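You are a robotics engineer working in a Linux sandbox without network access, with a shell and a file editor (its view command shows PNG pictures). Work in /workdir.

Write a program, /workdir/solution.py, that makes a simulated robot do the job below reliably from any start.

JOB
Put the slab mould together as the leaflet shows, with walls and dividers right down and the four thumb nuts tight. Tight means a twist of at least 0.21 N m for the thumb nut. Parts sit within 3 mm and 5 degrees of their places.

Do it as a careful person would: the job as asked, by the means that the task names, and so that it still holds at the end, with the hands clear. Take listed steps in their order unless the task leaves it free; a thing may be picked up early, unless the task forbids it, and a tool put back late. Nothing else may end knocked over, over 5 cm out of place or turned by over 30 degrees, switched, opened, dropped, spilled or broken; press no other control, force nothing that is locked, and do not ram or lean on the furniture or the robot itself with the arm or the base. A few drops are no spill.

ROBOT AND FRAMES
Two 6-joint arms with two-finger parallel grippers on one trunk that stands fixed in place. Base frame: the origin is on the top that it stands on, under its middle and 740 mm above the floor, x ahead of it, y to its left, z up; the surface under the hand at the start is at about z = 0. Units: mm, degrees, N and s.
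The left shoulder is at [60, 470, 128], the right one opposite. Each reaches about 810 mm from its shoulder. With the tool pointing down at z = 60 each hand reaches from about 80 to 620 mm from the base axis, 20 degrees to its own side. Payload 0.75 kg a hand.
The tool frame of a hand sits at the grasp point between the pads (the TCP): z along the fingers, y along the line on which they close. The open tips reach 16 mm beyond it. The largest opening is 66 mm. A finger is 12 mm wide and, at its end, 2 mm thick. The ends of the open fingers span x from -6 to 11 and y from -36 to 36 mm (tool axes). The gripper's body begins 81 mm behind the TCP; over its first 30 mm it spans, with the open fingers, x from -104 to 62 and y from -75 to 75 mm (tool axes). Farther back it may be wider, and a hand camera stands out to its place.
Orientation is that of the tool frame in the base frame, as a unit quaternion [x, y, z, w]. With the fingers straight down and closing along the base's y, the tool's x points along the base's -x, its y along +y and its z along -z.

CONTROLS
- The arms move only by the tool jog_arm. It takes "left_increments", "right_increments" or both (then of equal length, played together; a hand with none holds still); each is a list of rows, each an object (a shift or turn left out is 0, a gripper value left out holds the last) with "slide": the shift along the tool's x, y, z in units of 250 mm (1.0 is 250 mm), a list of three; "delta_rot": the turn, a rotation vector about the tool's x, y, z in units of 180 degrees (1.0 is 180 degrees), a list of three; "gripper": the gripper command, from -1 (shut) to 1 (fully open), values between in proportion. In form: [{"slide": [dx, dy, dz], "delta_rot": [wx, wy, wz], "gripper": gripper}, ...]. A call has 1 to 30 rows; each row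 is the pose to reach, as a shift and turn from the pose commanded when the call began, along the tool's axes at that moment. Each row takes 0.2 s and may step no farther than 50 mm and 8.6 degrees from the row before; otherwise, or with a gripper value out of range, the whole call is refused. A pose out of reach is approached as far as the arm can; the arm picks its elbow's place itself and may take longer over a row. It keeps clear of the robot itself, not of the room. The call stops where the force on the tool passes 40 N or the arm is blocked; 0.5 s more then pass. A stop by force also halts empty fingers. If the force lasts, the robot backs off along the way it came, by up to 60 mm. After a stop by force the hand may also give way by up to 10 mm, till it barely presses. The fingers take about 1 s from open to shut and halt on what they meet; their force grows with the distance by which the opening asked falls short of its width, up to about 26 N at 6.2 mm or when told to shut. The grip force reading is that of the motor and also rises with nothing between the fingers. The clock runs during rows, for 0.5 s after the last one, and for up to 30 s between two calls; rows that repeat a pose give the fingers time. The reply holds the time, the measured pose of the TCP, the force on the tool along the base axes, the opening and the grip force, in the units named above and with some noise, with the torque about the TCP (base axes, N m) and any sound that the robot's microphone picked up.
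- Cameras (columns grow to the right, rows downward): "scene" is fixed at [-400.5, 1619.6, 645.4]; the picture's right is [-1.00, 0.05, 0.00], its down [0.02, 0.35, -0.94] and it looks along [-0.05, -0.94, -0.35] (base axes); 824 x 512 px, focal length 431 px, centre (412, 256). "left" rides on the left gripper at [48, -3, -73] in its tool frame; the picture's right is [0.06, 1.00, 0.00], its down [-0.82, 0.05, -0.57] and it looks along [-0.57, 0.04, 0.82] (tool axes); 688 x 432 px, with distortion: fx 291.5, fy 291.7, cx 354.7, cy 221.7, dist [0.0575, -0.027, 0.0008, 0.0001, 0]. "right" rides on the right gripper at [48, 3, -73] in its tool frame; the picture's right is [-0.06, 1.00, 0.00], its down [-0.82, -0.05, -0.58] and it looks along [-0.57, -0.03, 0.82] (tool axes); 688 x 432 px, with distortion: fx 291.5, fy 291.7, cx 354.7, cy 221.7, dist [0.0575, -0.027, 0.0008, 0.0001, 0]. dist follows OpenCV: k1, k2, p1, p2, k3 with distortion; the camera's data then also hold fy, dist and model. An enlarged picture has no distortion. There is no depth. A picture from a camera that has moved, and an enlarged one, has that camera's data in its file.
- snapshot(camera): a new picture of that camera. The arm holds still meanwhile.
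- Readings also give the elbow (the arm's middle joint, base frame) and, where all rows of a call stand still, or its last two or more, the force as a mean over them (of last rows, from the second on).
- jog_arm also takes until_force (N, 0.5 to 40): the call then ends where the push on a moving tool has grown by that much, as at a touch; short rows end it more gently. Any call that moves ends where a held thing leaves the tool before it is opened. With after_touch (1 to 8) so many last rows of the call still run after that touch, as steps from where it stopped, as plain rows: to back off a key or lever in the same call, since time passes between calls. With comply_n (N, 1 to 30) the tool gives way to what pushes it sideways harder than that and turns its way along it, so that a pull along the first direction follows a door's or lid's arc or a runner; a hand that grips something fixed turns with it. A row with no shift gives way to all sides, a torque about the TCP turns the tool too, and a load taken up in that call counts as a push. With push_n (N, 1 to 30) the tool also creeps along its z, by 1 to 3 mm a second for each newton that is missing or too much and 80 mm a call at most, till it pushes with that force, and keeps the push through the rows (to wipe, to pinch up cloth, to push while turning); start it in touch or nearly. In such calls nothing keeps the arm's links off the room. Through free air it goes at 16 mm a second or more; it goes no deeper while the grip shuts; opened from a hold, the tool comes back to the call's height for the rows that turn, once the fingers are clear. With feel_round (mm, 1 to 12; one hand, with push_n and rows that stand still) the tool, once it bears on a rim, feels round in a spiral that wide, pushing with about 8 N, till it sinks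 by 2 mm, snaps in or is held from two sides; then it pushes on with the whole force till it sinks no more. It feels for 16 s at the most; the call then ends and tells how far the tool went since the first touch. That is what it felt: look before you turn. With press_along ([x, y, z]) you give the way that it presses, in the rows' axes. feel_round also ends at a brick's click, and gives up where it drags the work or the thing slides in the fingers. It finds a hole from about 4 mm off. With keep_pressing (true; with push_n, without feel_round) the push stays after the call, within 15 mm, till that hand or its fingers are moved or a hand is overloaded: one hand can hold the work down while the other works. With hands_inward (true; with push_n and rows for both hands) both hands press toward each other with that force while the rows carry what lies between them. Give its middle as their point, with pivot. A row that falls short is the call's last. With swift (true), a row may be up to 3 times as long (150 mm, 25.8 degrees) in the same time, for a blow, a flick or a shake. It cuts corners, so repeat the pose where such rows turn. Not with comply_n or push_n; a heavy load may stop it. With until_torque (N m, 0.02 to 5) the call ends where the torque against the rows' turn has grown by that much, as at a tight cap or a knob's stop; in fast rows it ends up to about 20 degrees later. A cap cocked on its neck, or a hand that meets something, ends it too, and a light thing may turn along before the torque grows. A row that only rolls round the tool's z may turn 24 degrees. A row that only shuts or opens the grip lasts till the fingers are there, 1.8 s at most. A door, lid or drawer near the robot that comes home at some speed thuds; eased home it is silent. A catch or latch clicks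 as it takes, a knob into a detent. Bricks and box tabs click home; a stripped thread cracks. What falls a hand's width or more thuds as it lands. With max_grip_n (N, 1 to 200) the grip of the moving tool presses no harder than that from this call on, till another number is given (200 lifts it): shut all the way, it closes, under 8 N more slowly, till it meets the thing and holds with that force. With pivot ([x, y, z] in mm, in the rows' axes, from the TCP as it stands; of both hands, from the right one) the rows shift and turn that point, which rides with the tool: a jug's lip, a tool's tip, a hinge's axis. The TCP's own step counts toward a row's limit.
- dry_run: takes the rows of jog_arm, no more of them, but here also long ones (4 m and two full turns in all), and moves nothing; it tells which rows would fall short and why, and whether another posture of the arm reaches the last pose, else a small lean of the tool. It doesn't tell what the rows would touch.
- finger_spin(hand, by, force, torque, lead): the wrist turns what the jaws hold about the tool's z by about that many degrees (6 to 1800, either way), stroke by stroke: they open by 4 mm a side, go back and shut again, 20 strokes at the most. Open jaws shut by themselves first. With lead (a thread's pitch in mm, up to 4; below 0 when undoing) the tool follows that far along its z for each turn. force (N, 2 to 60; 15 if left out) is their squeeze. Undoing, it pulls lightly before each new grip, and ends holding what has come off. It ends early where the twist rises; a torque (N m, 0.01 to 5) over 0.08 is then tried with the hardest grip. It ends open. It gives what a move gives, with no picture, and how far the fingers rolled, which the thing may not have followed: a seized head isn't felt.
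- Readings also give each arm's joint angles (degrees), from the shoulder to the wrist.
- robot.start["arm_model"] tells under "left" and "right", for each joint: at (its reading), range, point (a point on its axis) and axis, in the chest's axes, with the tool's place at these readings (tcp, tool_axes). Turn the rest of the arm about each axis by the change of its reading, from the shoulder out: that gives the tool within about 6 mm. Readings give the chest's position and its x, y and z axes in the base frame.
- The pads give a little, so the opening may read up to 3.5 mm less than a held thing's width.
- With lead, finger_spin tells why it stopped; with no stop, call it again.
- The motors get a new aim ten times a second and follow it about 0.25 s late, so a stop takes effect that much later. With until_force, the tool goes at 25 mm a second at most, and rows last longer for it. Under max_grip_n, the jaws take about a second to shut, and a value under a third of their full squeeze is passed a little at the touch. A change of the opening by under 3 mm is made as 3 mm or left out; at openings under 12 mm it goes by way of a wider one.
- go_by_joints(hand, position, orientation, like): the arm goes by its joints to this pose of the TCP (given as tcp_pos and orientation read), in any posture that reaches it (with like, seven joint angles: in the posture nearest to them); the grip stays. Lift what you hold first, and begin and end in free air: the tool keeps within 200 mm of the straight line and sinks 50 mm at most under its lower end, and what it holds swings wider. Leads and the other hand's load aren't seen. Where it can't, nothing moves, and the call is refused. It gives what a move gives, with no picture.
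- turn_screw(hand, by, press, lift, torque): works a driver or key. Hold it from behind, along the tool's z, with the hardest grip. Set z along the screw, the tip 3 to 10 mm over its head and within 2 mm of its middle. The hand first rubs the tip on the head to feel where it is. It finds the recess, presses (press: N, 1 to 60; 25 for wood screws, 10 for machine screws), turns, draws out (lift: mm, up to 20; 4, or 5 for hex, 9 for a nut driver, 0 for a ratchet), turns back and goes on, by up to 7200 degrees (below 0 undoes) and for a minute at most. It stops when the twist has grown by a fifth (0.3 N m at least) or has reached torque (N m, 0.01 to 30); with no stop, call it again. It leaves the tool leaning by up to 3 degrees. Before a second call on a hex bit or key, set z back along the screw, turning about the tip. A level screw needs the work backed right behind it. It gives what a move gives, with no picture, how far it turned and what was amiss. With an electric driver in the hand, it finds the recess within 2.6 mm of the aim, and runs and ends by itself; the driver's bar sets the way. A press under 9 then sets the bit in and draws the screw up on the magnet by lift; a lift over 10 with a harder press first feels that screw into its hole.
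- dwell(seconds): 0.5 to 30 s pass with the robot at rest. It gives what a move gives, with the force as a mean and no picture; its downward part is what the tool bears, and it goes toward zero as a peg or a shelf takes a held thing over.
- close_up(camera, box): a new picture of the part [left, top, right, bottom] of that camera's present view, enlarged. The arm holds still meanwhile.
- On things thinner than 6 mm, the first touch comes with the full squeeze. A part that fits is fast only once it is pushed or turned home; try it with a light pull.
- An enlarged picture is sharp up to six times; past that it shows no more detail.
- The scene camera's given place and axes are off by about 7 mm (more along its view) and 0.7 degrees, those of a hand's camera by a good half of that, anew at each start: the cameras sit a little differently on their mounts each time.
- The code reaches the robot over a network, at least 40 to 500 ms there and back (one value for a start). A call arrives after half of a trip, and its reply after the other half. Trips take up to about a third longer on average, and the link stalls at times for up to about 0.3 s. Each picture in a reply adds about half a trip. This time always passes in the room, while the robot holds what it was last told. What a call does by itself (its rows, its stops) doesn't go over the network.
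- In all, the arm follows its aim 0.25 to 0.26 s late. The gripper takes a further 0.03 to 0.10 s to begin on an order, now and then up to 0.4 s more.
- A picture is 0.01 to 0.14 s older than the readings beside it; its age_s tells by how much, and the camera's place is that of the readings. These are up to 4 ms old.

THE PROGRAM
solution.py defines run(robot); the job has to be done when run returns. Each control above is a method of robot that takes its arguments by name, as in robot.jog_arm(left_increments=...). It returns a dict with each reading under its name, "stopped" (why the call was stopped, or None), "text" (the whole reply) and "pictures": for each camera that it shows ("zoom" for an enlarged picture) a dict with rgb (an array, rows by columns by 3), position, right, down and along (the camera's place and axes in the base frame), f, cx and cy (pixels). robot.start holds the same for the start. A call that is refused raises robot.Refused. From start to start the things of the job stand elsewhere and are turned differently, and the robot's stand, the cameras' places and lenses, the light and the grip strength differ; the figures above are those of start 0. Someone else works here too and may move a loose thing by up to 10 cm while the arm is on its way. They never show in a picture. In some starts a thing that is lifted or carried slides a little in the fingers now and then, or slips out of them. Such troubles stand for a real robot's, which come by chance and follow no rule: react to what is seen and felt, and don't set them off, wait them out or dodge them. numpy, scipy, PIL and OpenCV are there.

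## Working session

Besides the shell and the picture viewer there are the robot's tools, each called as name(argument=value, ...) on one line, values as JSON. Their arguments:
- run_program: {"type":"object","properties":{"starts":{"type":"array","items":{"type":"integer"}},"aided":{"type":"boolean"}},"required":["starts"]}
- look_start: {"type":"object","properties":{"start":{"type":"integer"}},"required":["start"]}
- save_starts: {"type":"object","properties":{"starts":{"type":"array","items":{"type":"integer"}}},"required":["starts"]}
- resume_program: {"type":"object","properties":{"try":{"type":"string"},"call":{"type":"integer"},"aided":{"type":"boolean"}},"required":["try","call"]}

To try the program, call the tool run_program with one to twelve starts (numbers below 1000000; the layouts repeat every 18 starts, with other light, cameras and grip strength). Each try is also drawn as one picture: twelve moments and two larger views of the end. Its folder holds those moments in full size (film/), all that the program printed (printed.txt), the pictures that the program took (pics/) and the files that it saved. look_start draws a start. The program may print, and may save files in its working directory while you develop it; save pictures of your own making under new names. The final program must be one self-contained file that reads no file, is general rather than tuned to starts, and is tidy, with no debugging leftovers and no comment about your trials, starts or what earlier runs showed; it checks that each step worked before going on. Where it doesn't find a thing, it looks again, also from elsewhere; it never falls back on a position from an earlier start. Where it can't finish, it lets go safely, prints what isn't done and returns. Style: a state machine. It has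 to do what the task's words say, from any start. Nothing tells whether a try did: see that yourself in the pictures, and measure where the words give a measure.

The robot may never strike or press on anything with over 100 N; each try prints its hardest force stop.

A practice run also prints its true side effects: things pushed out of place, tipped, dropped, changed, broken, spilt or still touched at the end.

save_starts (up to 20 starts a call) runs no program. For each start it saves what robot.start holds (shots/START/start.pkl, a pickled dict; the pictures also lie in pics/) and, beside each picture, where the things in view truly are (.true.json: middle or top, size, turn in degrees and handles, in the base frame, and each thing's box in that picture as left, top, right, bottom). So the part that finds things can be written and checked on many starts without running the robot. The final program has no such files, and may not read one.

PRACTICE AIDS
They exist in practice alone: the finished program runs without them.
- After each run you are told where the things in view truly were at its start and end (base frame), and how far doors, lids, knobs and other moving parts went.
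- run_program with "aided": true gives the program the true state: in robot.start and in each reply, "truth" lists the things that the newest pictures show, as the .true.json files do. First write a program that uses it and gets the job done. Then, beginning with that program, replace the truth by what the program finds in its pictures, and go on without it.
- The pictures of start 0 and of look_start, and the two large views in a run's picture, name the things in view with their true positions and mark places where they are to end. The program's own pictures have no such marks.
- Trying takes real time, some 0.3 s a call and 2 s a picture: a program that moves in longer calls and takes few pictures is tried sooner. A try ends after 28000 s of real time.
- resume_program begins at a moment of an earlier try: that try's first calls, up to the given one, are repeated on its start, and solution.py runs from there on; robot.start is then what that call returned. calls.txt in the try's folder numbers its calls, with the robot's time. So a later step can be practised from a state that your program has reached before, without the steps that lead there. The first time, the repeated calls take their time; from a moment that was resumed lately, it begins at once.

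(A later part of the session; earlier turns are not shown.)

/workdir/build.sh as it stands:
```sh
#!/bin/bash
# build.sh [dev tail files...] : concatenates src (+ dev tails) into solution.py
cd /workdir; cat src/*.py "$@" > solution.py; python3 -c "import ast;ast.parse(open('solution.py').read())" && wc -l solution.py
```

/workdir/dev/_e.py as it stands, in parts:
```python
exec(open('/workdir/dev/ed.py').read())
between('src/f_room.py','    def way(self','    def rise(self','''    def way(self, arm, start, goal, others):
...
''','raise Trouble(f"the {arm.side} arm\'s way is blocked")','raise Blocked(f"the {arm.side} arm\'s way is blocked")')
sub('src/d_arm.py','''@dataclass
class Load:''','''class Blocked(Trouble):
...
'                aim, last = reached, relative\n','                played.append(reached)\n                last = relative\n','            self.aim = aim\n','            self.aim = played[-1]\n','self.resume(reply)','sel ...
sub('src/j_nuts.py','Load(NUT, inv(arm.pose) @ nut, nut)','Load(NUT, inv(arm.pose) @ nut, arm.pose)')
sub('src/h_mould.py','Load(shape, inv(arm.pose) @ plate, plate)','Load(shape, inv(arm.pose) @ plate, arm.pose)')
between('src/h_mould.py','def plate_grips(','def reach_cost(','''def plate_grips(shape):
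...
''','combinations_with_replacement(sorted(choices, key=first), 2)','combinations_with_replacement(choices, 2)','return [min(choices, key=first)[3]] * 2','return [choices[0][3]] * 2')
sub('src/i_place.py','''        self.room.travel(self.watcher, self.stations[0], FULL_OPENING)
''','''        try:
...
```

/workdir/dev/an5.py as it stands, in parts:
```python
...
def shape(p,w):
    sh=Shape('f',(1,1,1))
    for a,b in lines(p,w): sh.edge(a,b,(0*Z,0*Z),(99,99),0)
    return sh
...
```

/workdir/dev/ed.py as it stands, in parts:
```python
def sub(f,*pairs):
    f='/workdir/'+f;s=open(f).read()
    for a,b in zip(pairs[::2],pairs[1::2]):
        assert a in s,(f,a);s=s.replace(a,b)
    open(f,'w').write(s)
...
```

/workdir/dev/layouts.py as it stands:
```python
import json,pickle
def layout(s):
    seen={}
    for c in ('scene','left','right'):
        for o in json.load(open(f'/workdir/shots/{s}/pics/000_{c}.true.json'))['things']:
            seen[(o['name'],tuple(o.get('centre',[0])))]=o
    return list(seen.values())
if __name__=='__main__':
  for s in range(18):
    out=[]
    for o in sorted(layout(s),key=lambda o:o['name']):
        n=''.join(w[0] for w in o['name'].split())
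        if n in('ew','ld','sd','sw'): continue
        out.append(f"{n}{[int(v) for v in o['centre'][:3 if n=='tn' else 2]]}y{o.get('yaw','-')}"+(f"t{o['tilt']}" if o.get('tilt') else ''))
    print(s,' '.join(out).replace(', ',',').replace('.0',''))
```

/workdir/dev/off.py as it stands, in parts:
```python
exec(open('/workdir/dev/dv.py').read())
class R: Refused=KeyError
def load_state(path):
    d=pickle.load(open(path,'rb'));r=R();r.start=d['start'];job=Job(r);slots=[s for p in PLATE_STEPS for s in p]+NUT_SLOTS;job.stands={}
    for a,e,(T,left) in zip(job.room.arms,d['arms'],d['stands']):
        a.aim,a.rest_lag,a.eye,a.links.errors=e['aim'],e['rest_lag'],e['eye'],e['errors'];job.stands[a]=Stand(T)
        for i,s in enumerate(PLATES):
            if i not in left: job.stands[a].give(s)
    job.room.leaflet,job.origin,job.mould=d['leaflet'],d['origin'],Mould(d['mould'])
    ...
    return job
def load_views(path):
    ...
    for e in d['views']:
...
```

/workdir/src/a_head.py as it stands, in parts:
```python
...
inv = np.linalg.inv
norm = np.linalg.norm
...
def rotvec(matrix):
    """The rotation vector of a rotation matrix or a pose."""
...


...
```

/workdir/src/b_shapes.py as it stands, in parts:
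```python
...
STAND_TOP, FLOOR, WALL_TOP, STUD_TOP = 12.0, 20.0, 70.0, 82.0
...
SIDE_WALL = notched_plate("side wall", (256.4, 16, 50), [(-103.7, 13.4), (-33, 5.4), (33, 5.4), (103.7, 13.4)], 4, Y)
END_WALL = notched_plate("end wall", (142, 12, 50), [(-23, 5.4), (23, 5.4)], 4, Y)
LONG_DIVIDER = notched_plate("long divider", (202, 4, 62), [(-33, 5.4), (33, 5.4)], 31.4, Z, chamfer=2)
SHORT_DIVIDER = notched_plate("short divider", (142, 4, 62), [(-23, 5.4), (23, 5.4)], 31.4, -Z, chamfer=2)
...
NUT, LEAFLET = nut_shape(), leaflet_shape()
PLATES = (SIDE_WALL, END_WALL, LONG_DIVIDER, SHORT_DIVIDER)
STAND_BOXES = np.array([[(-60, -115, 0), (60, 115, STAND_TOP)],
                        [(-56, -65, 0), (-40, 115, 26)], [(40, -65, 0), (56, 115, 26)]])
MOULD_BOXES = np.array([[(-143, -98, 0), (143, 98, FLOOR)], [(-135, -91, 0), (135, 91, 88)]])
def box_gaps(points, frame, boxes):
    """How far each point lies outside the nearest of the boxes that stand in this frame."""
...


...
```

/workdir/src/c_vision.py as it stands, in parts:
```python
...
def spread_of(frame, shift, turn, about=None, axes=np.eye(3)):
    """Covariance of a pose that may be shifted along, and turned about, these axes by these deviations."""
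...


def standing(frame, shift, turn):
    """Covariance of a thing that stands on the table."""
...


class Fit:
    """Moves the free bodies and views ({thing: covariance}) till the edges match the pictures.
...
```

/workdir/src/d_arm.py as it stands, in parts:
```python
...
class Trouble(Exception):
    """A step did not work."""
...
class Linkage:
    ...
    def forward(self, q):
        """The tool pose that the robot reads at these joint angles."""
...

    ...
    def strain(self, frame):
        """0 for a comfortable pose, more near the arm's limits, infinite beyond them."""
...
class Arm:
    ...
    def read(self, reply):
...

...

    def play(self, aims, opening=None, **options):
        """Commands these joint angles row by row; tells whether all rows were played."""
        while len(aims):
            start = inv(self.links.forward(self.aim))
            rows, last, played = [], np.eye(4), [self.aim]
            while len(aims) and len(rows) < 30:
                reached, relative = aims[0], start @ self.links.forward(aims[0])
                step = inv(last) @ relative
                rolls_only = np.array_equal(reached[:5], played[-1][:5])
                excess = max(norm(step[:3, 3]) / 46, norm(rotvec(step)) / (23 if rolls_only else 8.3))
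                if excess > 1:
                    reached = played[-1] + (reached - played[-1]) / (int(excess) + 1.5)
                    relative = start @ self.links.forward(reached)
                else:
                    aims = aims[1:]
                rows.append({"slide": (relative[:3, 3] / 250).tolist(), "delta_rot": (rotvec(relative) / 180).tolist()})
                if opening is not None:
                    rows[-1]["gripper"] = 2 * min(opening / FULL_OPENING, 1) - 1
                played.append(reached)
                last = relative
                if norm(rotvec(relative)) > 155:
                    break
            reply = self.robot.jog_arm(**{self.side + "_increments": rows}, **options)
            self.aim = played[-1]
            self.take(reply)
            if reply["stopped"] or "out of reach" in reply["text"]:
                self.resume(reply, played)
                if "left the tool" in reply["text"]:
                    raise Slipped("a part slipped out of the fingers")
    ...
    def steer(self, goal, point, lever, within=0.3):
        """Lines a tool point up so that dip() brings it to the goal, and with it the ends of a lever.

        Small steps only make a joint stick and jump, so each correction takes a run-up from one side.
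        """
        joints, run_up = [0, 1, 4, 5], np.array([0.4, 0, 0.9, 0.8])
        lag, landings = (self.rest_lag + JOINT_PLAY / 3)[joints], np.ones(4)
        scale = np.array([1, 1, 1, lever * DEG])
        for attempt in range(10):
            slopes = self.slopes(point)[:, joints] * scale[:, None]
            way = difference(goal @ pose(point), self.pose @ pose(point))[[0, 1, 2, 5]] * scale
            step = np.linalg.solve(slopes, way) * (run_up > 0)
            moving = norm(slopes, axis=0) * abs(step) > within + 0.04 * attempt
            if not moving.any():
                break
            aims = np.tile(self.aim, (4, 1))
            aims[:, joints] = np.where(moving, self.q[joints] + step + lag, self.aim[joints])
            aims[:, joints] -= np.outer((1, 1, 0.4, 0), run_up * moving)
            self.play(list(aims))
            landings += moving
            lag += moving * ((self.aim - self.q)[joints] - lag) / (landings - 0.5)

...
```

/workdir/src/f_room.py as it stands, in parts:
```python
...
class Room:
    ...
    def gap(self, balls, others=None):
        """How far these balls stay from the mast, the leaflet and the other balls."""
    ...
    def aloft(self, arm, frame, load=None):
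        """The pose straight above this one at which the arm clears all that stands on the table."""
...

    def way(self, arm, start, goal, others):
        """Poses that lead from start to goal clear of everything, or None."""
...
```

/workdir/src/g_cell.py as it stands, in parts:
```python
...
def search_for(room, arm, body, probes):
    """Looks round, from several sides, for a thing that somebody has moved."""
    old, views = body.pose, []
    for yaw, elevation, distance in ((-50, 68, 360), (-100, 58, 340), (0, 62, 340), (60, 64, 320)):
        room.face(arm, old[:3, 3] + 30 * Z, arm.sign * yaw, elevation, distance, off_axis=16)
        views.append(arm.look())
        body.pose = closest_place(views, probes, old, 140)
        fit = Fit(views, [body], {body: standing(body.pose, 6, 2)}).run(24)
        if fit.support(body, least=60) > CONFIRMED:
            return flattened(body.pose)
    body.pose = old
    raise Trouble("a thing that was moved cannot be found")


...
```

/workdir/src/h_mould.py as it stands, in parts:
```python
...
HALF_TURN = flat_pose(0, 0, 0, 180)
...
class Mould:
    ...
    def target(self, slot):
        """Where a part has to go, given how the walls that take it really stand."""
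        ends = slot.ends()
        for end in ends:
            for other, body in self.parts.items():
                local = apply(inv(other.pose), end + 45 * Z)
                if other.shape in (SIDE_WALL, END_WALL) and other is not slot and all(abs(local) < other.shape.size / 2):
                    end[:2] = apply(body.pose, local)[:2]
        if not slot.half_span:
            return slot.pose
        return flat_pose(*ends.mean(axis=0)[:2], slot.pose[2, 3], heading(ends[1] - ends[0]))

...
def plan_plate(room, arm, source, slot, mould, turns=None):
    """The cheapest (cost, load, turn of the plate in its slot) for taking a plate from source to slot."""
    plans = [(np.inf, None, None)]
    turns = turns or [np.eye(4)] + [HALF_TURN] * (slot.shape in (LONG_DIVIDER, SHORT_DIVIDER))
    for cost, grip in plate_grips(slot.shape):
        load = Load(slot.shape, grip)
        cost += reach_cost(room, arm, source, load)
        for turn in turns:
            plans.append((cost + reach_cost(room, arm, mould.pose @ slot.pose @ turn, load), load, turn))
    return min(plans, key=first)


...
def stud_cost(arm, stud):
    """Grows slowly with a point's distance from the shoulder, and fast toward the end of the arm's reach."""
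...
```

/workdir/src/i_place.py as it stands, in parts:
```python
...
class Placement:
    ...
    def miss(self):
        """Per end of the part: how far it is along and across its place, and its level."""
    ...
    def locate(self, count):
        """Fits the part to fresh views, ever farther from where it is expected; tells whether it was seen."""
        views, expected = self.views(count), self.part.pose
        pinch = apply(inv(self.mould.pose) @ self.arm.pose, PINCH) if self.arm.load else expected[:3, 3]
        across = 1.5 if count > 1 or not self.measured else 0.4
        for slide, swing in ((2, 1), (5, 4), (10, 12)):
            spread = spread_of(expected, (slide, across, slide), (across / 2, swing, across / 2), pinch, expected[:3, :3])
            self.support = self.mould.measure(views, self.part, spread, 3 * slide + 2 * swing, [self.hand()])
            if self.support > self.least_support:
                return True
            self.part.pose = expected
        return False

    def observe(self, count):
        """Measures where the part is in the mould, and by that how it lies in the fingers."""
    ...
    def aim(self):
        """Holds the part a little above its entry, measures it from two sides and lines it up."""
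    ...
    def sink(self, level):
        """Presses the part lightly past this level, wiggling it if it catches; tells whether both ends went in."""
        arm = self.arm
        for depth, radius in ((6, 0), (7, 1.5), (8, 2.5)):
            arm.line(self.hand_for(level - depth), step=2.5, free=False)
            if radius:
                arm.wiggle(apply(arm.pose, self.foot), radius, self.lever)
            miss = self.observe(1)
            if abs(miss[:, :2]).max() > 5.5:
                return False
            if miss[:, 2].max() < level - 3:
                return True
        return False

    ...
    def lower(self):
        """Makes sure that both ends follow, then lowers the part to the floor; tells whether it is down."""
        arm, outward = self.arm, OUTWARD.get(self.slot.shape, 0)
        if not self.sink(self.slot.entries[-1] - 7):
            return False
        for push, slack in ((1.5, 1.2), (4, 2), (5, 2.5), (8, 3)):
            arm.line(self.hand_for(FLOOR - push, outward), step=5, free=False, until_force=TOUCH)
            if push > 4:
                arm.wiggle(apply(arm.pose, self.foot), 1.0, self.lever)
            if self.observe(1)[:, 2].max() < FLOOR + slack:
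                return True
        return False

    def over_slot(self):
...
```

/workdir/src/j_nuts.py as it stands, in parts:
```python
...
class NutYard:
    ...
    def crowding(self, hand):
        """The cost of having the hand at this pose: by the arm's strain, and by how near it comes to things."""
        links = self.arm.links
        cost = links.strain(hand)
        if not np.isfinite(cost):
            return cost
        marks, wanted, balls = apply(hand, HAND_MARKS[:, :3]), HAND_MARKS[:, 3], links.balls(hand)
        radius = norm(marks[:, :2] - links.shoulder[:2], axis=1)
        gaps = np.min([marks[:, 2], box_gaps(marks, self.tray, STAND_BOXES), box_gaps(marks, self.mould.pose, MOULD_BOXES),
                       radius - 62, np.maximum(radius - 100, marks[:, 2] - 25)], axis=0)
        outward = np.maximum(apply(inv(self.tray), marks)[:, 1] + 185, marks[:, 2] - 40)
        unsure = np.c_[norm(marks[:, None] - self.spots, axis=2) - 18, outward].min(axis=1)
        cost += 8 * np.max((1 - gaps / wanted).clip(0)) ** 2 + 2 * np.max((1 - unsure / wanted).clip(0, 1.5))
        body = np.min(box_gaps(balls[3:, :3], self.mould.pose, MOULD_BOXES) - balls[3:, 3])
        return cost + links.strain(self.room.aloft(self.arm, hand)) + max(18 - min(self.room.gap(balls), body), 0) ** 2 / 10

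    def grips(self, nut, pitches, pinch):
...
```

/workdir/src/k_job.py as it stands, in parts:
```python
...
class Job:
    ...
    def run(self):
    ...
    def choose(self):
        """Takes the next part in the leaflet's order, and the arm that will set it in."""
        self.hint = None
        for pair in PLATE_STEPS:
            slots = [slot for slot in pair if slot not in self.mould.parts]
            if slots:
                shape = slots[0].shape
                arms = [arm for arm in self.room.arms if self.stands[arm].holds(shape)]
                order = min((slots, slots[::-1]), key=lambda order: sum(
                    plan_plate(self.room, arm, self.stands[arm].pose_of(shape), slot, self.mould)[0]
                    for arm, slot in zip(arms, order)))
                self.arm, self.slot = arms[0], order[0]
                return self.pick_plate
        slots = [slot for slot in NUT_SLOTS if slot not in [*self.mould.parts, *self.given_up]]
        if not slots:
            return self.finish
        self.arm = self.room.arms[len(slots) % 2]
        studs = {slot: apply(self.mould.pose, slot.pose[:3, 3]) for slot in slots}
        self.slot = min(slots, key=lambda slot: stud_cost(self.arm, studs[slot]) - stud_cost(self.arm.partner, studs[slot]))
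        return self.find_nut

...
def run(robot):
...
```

```bash
cd /workdir && cat > /tmp/e1.py <<'EOF'
exec(open('/workdir/dev/ed.py').read())
sub('src/i_place.py',
'''        """Makes sure that both ends follow, then lowers the part to the floor; tells whether it is down."""
''','''        """Makes sure that both ends follow, then lowers the part; tells whether it is down far enough to let go.

        If a finger comes to bear on a wall near the end, the part has to slide the rest of the way by itself.
        """
''',
'''            if self.observe(1)[:, 2].max() < FLOOR + slack:
                return True
        return False
''','''            miss = self.observe(1)
            if miss[:, 2].max() < FLOOR + slack:
                return True
        return miss[:, 2].max() < FLOOR + 24 and abs(miss[:, :2]).max() < 4
''',
'''            spread = spread_of(expected, (slide, across, slide), (across / 2, swing, across / 2), pinch, expected[:3, :3])
''','''            shift, turn = (slide, across, slide), (across / 2, swing, across / 2)
            spread = spread_of(expected, shift, turn, pinch, expected[:3, :3])
''')
sub('src/d_arm.py',
'''                reached, relative = aims[0], start @ self.links.forward(aims[0])
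                step = inv(last) @ relative
                rolls_only = np.array_equal(reached[:5], played[-1][:5])
                excess = max(norm(step[:3, 3]) / 46, norm(rotvec(step)) / (23 if rolls_only else 8.3))
                if excess > 1:
                    reached = played[-1] + (reached - played[-1]) / (int(excess) + 1.5)
                    relative = start @ self.links.forward(reached)
                else:
                    aims = aims[1:]
''','''                reached, whole = self.next_row(played[-1], aims[0])
                relative, aims = start @ self.links.forward(reached), aims[whole:]
''',
'''            rows, last, played = [], np.eye(4), [self.aim]
''','''            rows, played = [], [self.aim]
''',
'''                last = relative
''','',
'''    def play(self, aims, opening=None, **options):
''','''    def next_row(self, last, aim):
        """The joint angles for one row on the way to an aim, and whether that is the whole way."""
        most_turn = 23 if np.array_equal(aim[:5], last[:5]) else 8.3
        for parts in itertools.count(1):
            row = last + (aim - last) / parts
            step = inv(self.links.forward(last)) @ self.links.forward(row)
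            if norm(step[:3, 3]) < 46 and norm(rotvec(step)) < most_turn:
                return row, int(parts == 1)

    def play(self, aims, opening=None, **options):
''',
'''            step = np.linalg.solve(slopes, way) * (run_up > 0)
''','''            step = np.linalg.solve(slopes, way) * (run_up > 0)
            if abs(step).max() > 12:
                raise Trouble(f"the {self.side} hand cannot be steered at this pose")
''')
sub('src/g_cell.py',
'''        fit = Fit(views, [body], {body: standing(body.pose, 6, 2)}).run(24)
''','''        fit = Fit(views, [body], {body: standing(body.pose, 14, 4)}).run(48).run(18)
''')
sub('src/h_mould.py',
'''                if other.shape in (SIDE_WALL, END_WALL) and other is not slot and all(abs(local) < other.shape.size / 2):
''','''                if other.shape in WALLS and other is not slot and all(abs(local) < other.shape.size / 2):
''',
'''[HALF_TURN] * (slot.shape in (LONG_DIVIDER, SHORT_DIVIDER))''','''[HALF_TURN] * (slot.shape not in WALLS)''')
sub('src/b_shapes.py','''PLATES = (SIDE_WALL, END_WALL, LONG_DIVIDER, SHORT_DIVIDER)
''','''WALLS = (SIDE_WALL, END_WALL)
PLATES = (*WALLS, LONG_DIVIDER, SHORT_DIVIDER)
''')
sub('src/j_nuts.py',
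'''        gaps = np.min([marks[:, 2], box_gaps(marks, self.tray, STAND_BOXES), box_gaps(marks, self.mould.pose, MOULD_BOXES),
                       radius - 62, np.maximum(radius - 100, marks[:, 2] - 25)], axis=0)
''','''        gaps = np.min([box_gaps(marks, self.tray, STAND_BOXES), box_gaps(marks, self.mould.pose, MOULD_BOXES),
                       marks[:, 2], radius - 62, np.maximum(radius - 100, marks[:, 2] - 25)], axis=0)
''',
'''        return cost + links.strain(self.room.aloft(self.arm, hand)) + max(18 - min(self.room.gap(balls), body), 0) ** 2 / 10
''','''        cost += max(18 - min(self.room.gap(balls), body), 0) ** 2 / 10
        return cost + links.strain(self.room.aloft(self.arm, hand))
''')
sub('src/k_job.py',
'''        self.arm = self.room.arms[len(slots) % 2]
''','''        arm = self.arm = self.room.arms[len(slots) % 2]
''',
'''stud_cost(self.arm, studs[slot]) - stud_cost(self.arm.partner, studs[slot])''','''stud_cost(arm, studs[slot]) - stud_cost(arm.partner, studs[slot])''')
EOF
python3 /tmp/e1.py && python3 dev/lint.py; cat dev/kin.py; grep -h "steer" runs/021_*/log.txt | wc -l
```

```text
stored only set()
unknown attrs {'DIRECTIONS', 'half_span', 'ERROR_SPREAD', 'least_support', 'shape'}
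# kinematic dry run of the whole job (no vision) : python3 dev/kin.py seed_from seed_to jitter
exec(open('/workdir/dev/off.py').read());exec(open('/workdir/dev/layouts.py').read().split("if __name__")[0])
W={}
def play(self,aims,opening=None,**o):
    for a in aims[:-1][::2]+aims[-1:]:
        f=self.links.true_pose(a);b=self.links.balls(f);job=W['job']
        g=job.room.gap(b,self.partner.links.balls(self.partner.pose));W['gap']=min(W['gap'],(round(g),W['state']))
        if job.mould and job.mould.parts: W['mould']=min(W['mould'],(round((box_gaps(b[3:,:3],job.mould.pose,MOULD_BOXES)-b[3:,3]).min()),W['state']))
        if not self.links.allows(a,0): W['lim'].add(W['state'])
    self.aim=self.q=np.array(aims[-1]);W['rows']+=len(aims)
    if opening is not None:
        job=W['job'];self.opening=max(opening,5 if job.slot is None else job.slot.shape.size[1]-1.5 if opening<25 else 0)
    return True
Arm.play=play;JOINT_PLAY*=0
Arm.look=lambda s,*a,**k:None
Arm.steer=lambda s,*a,**k:None
Stand.locate=lambda s,v,shape,sl:s.pose_of(shape)
Mould.relocate=Mould.register=lambda *a,**k:None
def locate(self,count):
    self.views(count);return True
Placement.locate=locate;Placement.sink=lambda s,l:s.arm.line(s.hand_for(l-6)) or True
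follow_nut=lambda v,f,r:f
def search(self,hint=None):
    if not W['nuts'][self.arm.side]: return None
    n=W['nuts'][self.arm.side].pop();p,t=self.lookouts(hint)[0];self.room.face(self.arm,p,self.bearing(p)+t,64,300,off_axis=16);W['nut']=n;return self.examine(n[:3,3])
NutYard.search=search;read_nut=lambda v,p:W['nut'];dark_spots=lambda *a:np.array([n[:3,3] for l in W['nuts'].values() for n in l]).reshape(-1,3)
_pt=NutYard.plan_turn
def plan_turn(self,nut):
    h,p=_pt(self,nut);n=p@inv(h)@nut;tl=min((0,90,180),key=lambda x:abs(x-tilt_of(n)));W['nut']=pose((*n[:2,3],12+rest_height(tl)),nut_axes(tl,heading(n[:3,2]) if tl%180 else 0));W['turns']+=1;return h,p
NutYard.plan_turn=plan_turn
_best=NutYard.best
def best(plans): plans=list(plans);W['cost']=max(W['cost'],min(plans,key=first)[0]);return _best(plans)
NutYard.best=staticmethod(best)
def stroke(s): s.arm.roll(s.sweep-s.rolled);s.turned+=1200;W['sweep']=min(W['sweep'],s.sweep);return False
NutPlacement.stroke=stroke
def tighten(s): s.twist=1
NutPlacement.tighten=tighten;Mould.measure=lambda *a,**k:1
_pp=plan_plate
def plan_plate(*a): r=_pp(*a);W['plate']=r[0];return r
def one(seed,jit):
    s=seed%18;rng=np.random.default_rng(seed);U=lambda *a:rng.uniform(-1,1,len(a))*a*jit
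    r=R();r.start=pickle.load(open(f'shots/{s}/start.pkl','rb'));job=Job(r);L=layout(s);room=job.room
    W.update(job=job,gap=(999,''),mould=(999,''),lim=set(),rows=0,turns=0,cost=0,sweep=999,nuts={'left':[],'right':[]});job.stands={}
    J=lambda f,d:flat_pose(f[0,3]+d[0],f[1,3]+d[1],0,heading(f[:3,0])+d[2])
    o=[o for o in L if o['name']=='mould base'][0];d0=U(20,12,15);job.origin=J(flat_pose(*o['centre'][:2],0,o['yaw']),d0);job.mould=Mould(job.origin)
    o=[o for o in L if 'leaflet' in o['name']][0];room.leaflet=flat_pose(o['centre'][0]+max(d0[0],0),o['centre'][1],0,o['yaw']+90)@pose(-96*X)
    for arm in room.arms:
        arm.links.errors=rng.normal(size=17)*Linkage.ERROR_SPREAD*.8;arm.q=arm.aim=arm.links.joints(arm.park)
        st=[o for o in L if o['name']=='plate stand' and o['centre'][1]*arm.sign>0][0];f=flat_pose(*st['centre'][:2],0,st['yaw']+90+(180 if arm.sign>0 else 0));g=J(f,U(20,8,5)+(0,d0[1],0));job.stands[arm]=Stand(g)
        ns=[g@inv(f)@pose(o['centre'],nut_axes(o['tilt'],o['yaw']-90+180*rng.integers(2))) for o in L if o['name']=='thumb nut' and o['centre'][1]*arm.sign>0]
        W['nuts'][arm.side]=(ns+[g@pose((0,-90,21))]*2)[:2]
    state=job.position_base;tr=Counter();worst=0;t=time.time()
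    while state and state!=job.finish:
        W['state']=state.__name__+(' '+job.slot.shape.name if job.slot else '')
        try:
            was=state;state=state()
            if was==job.pick_plate: worst=max(worst,W['plate'])
        except Trouble as e:
            tr[W['state']+': '+str(e)]+=1
            if job.slot and job.slot.shape is NUT and not job.arm.load: W['nuts'][job.arm.side].append(W['nut'])
            state=job.recover(state,e)
    print(seed,'L%d'%s,'done',len(job.mould.parts),'drag',difference(job.mould.pose,job.origin)[[0,1,5]].round(),'plate %.0f nut %.0f'%(worst,W['cost']),'turns',W['turns'],'sweep',W['sweep'],'gap',W['gap'] if W['gap'][0]<8 else '','mould',W['mould'] if W['mould'][0]<8 else '',W['lim'] or '',dict(tr) or '','%.0fs'%(time.time()-t),flush=True)
if __name__=='__main__':
    for seed in range(int(sys.argv[1]),int(sys.argv[2])): one(seed,float(sys.argv[3]))
340
```

```bash
cd /workdir && python3 dev/kin.py 0 4 0 && ./build.sh
```

```text
0 L0 done 12 drag [0. 0. 0.] plate 3 nut 13 turns 4 sweep 300 gap  mould    15s
1 L1 done 12 drag [-1. 25. 13.] plate 1 nut 0 turns 0 sweep 300 gap  mould    13s
2 L2 done 12 drag [0. 0. 0.] plate 0 nut 0 turns 0 sweep 190 gap  mould    11s
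3 L3 done 12 drag [0. 0. 0.] plate 1 nut 13 turns 2 sweep 300 gap  mould    10s
2409 solution.py
```

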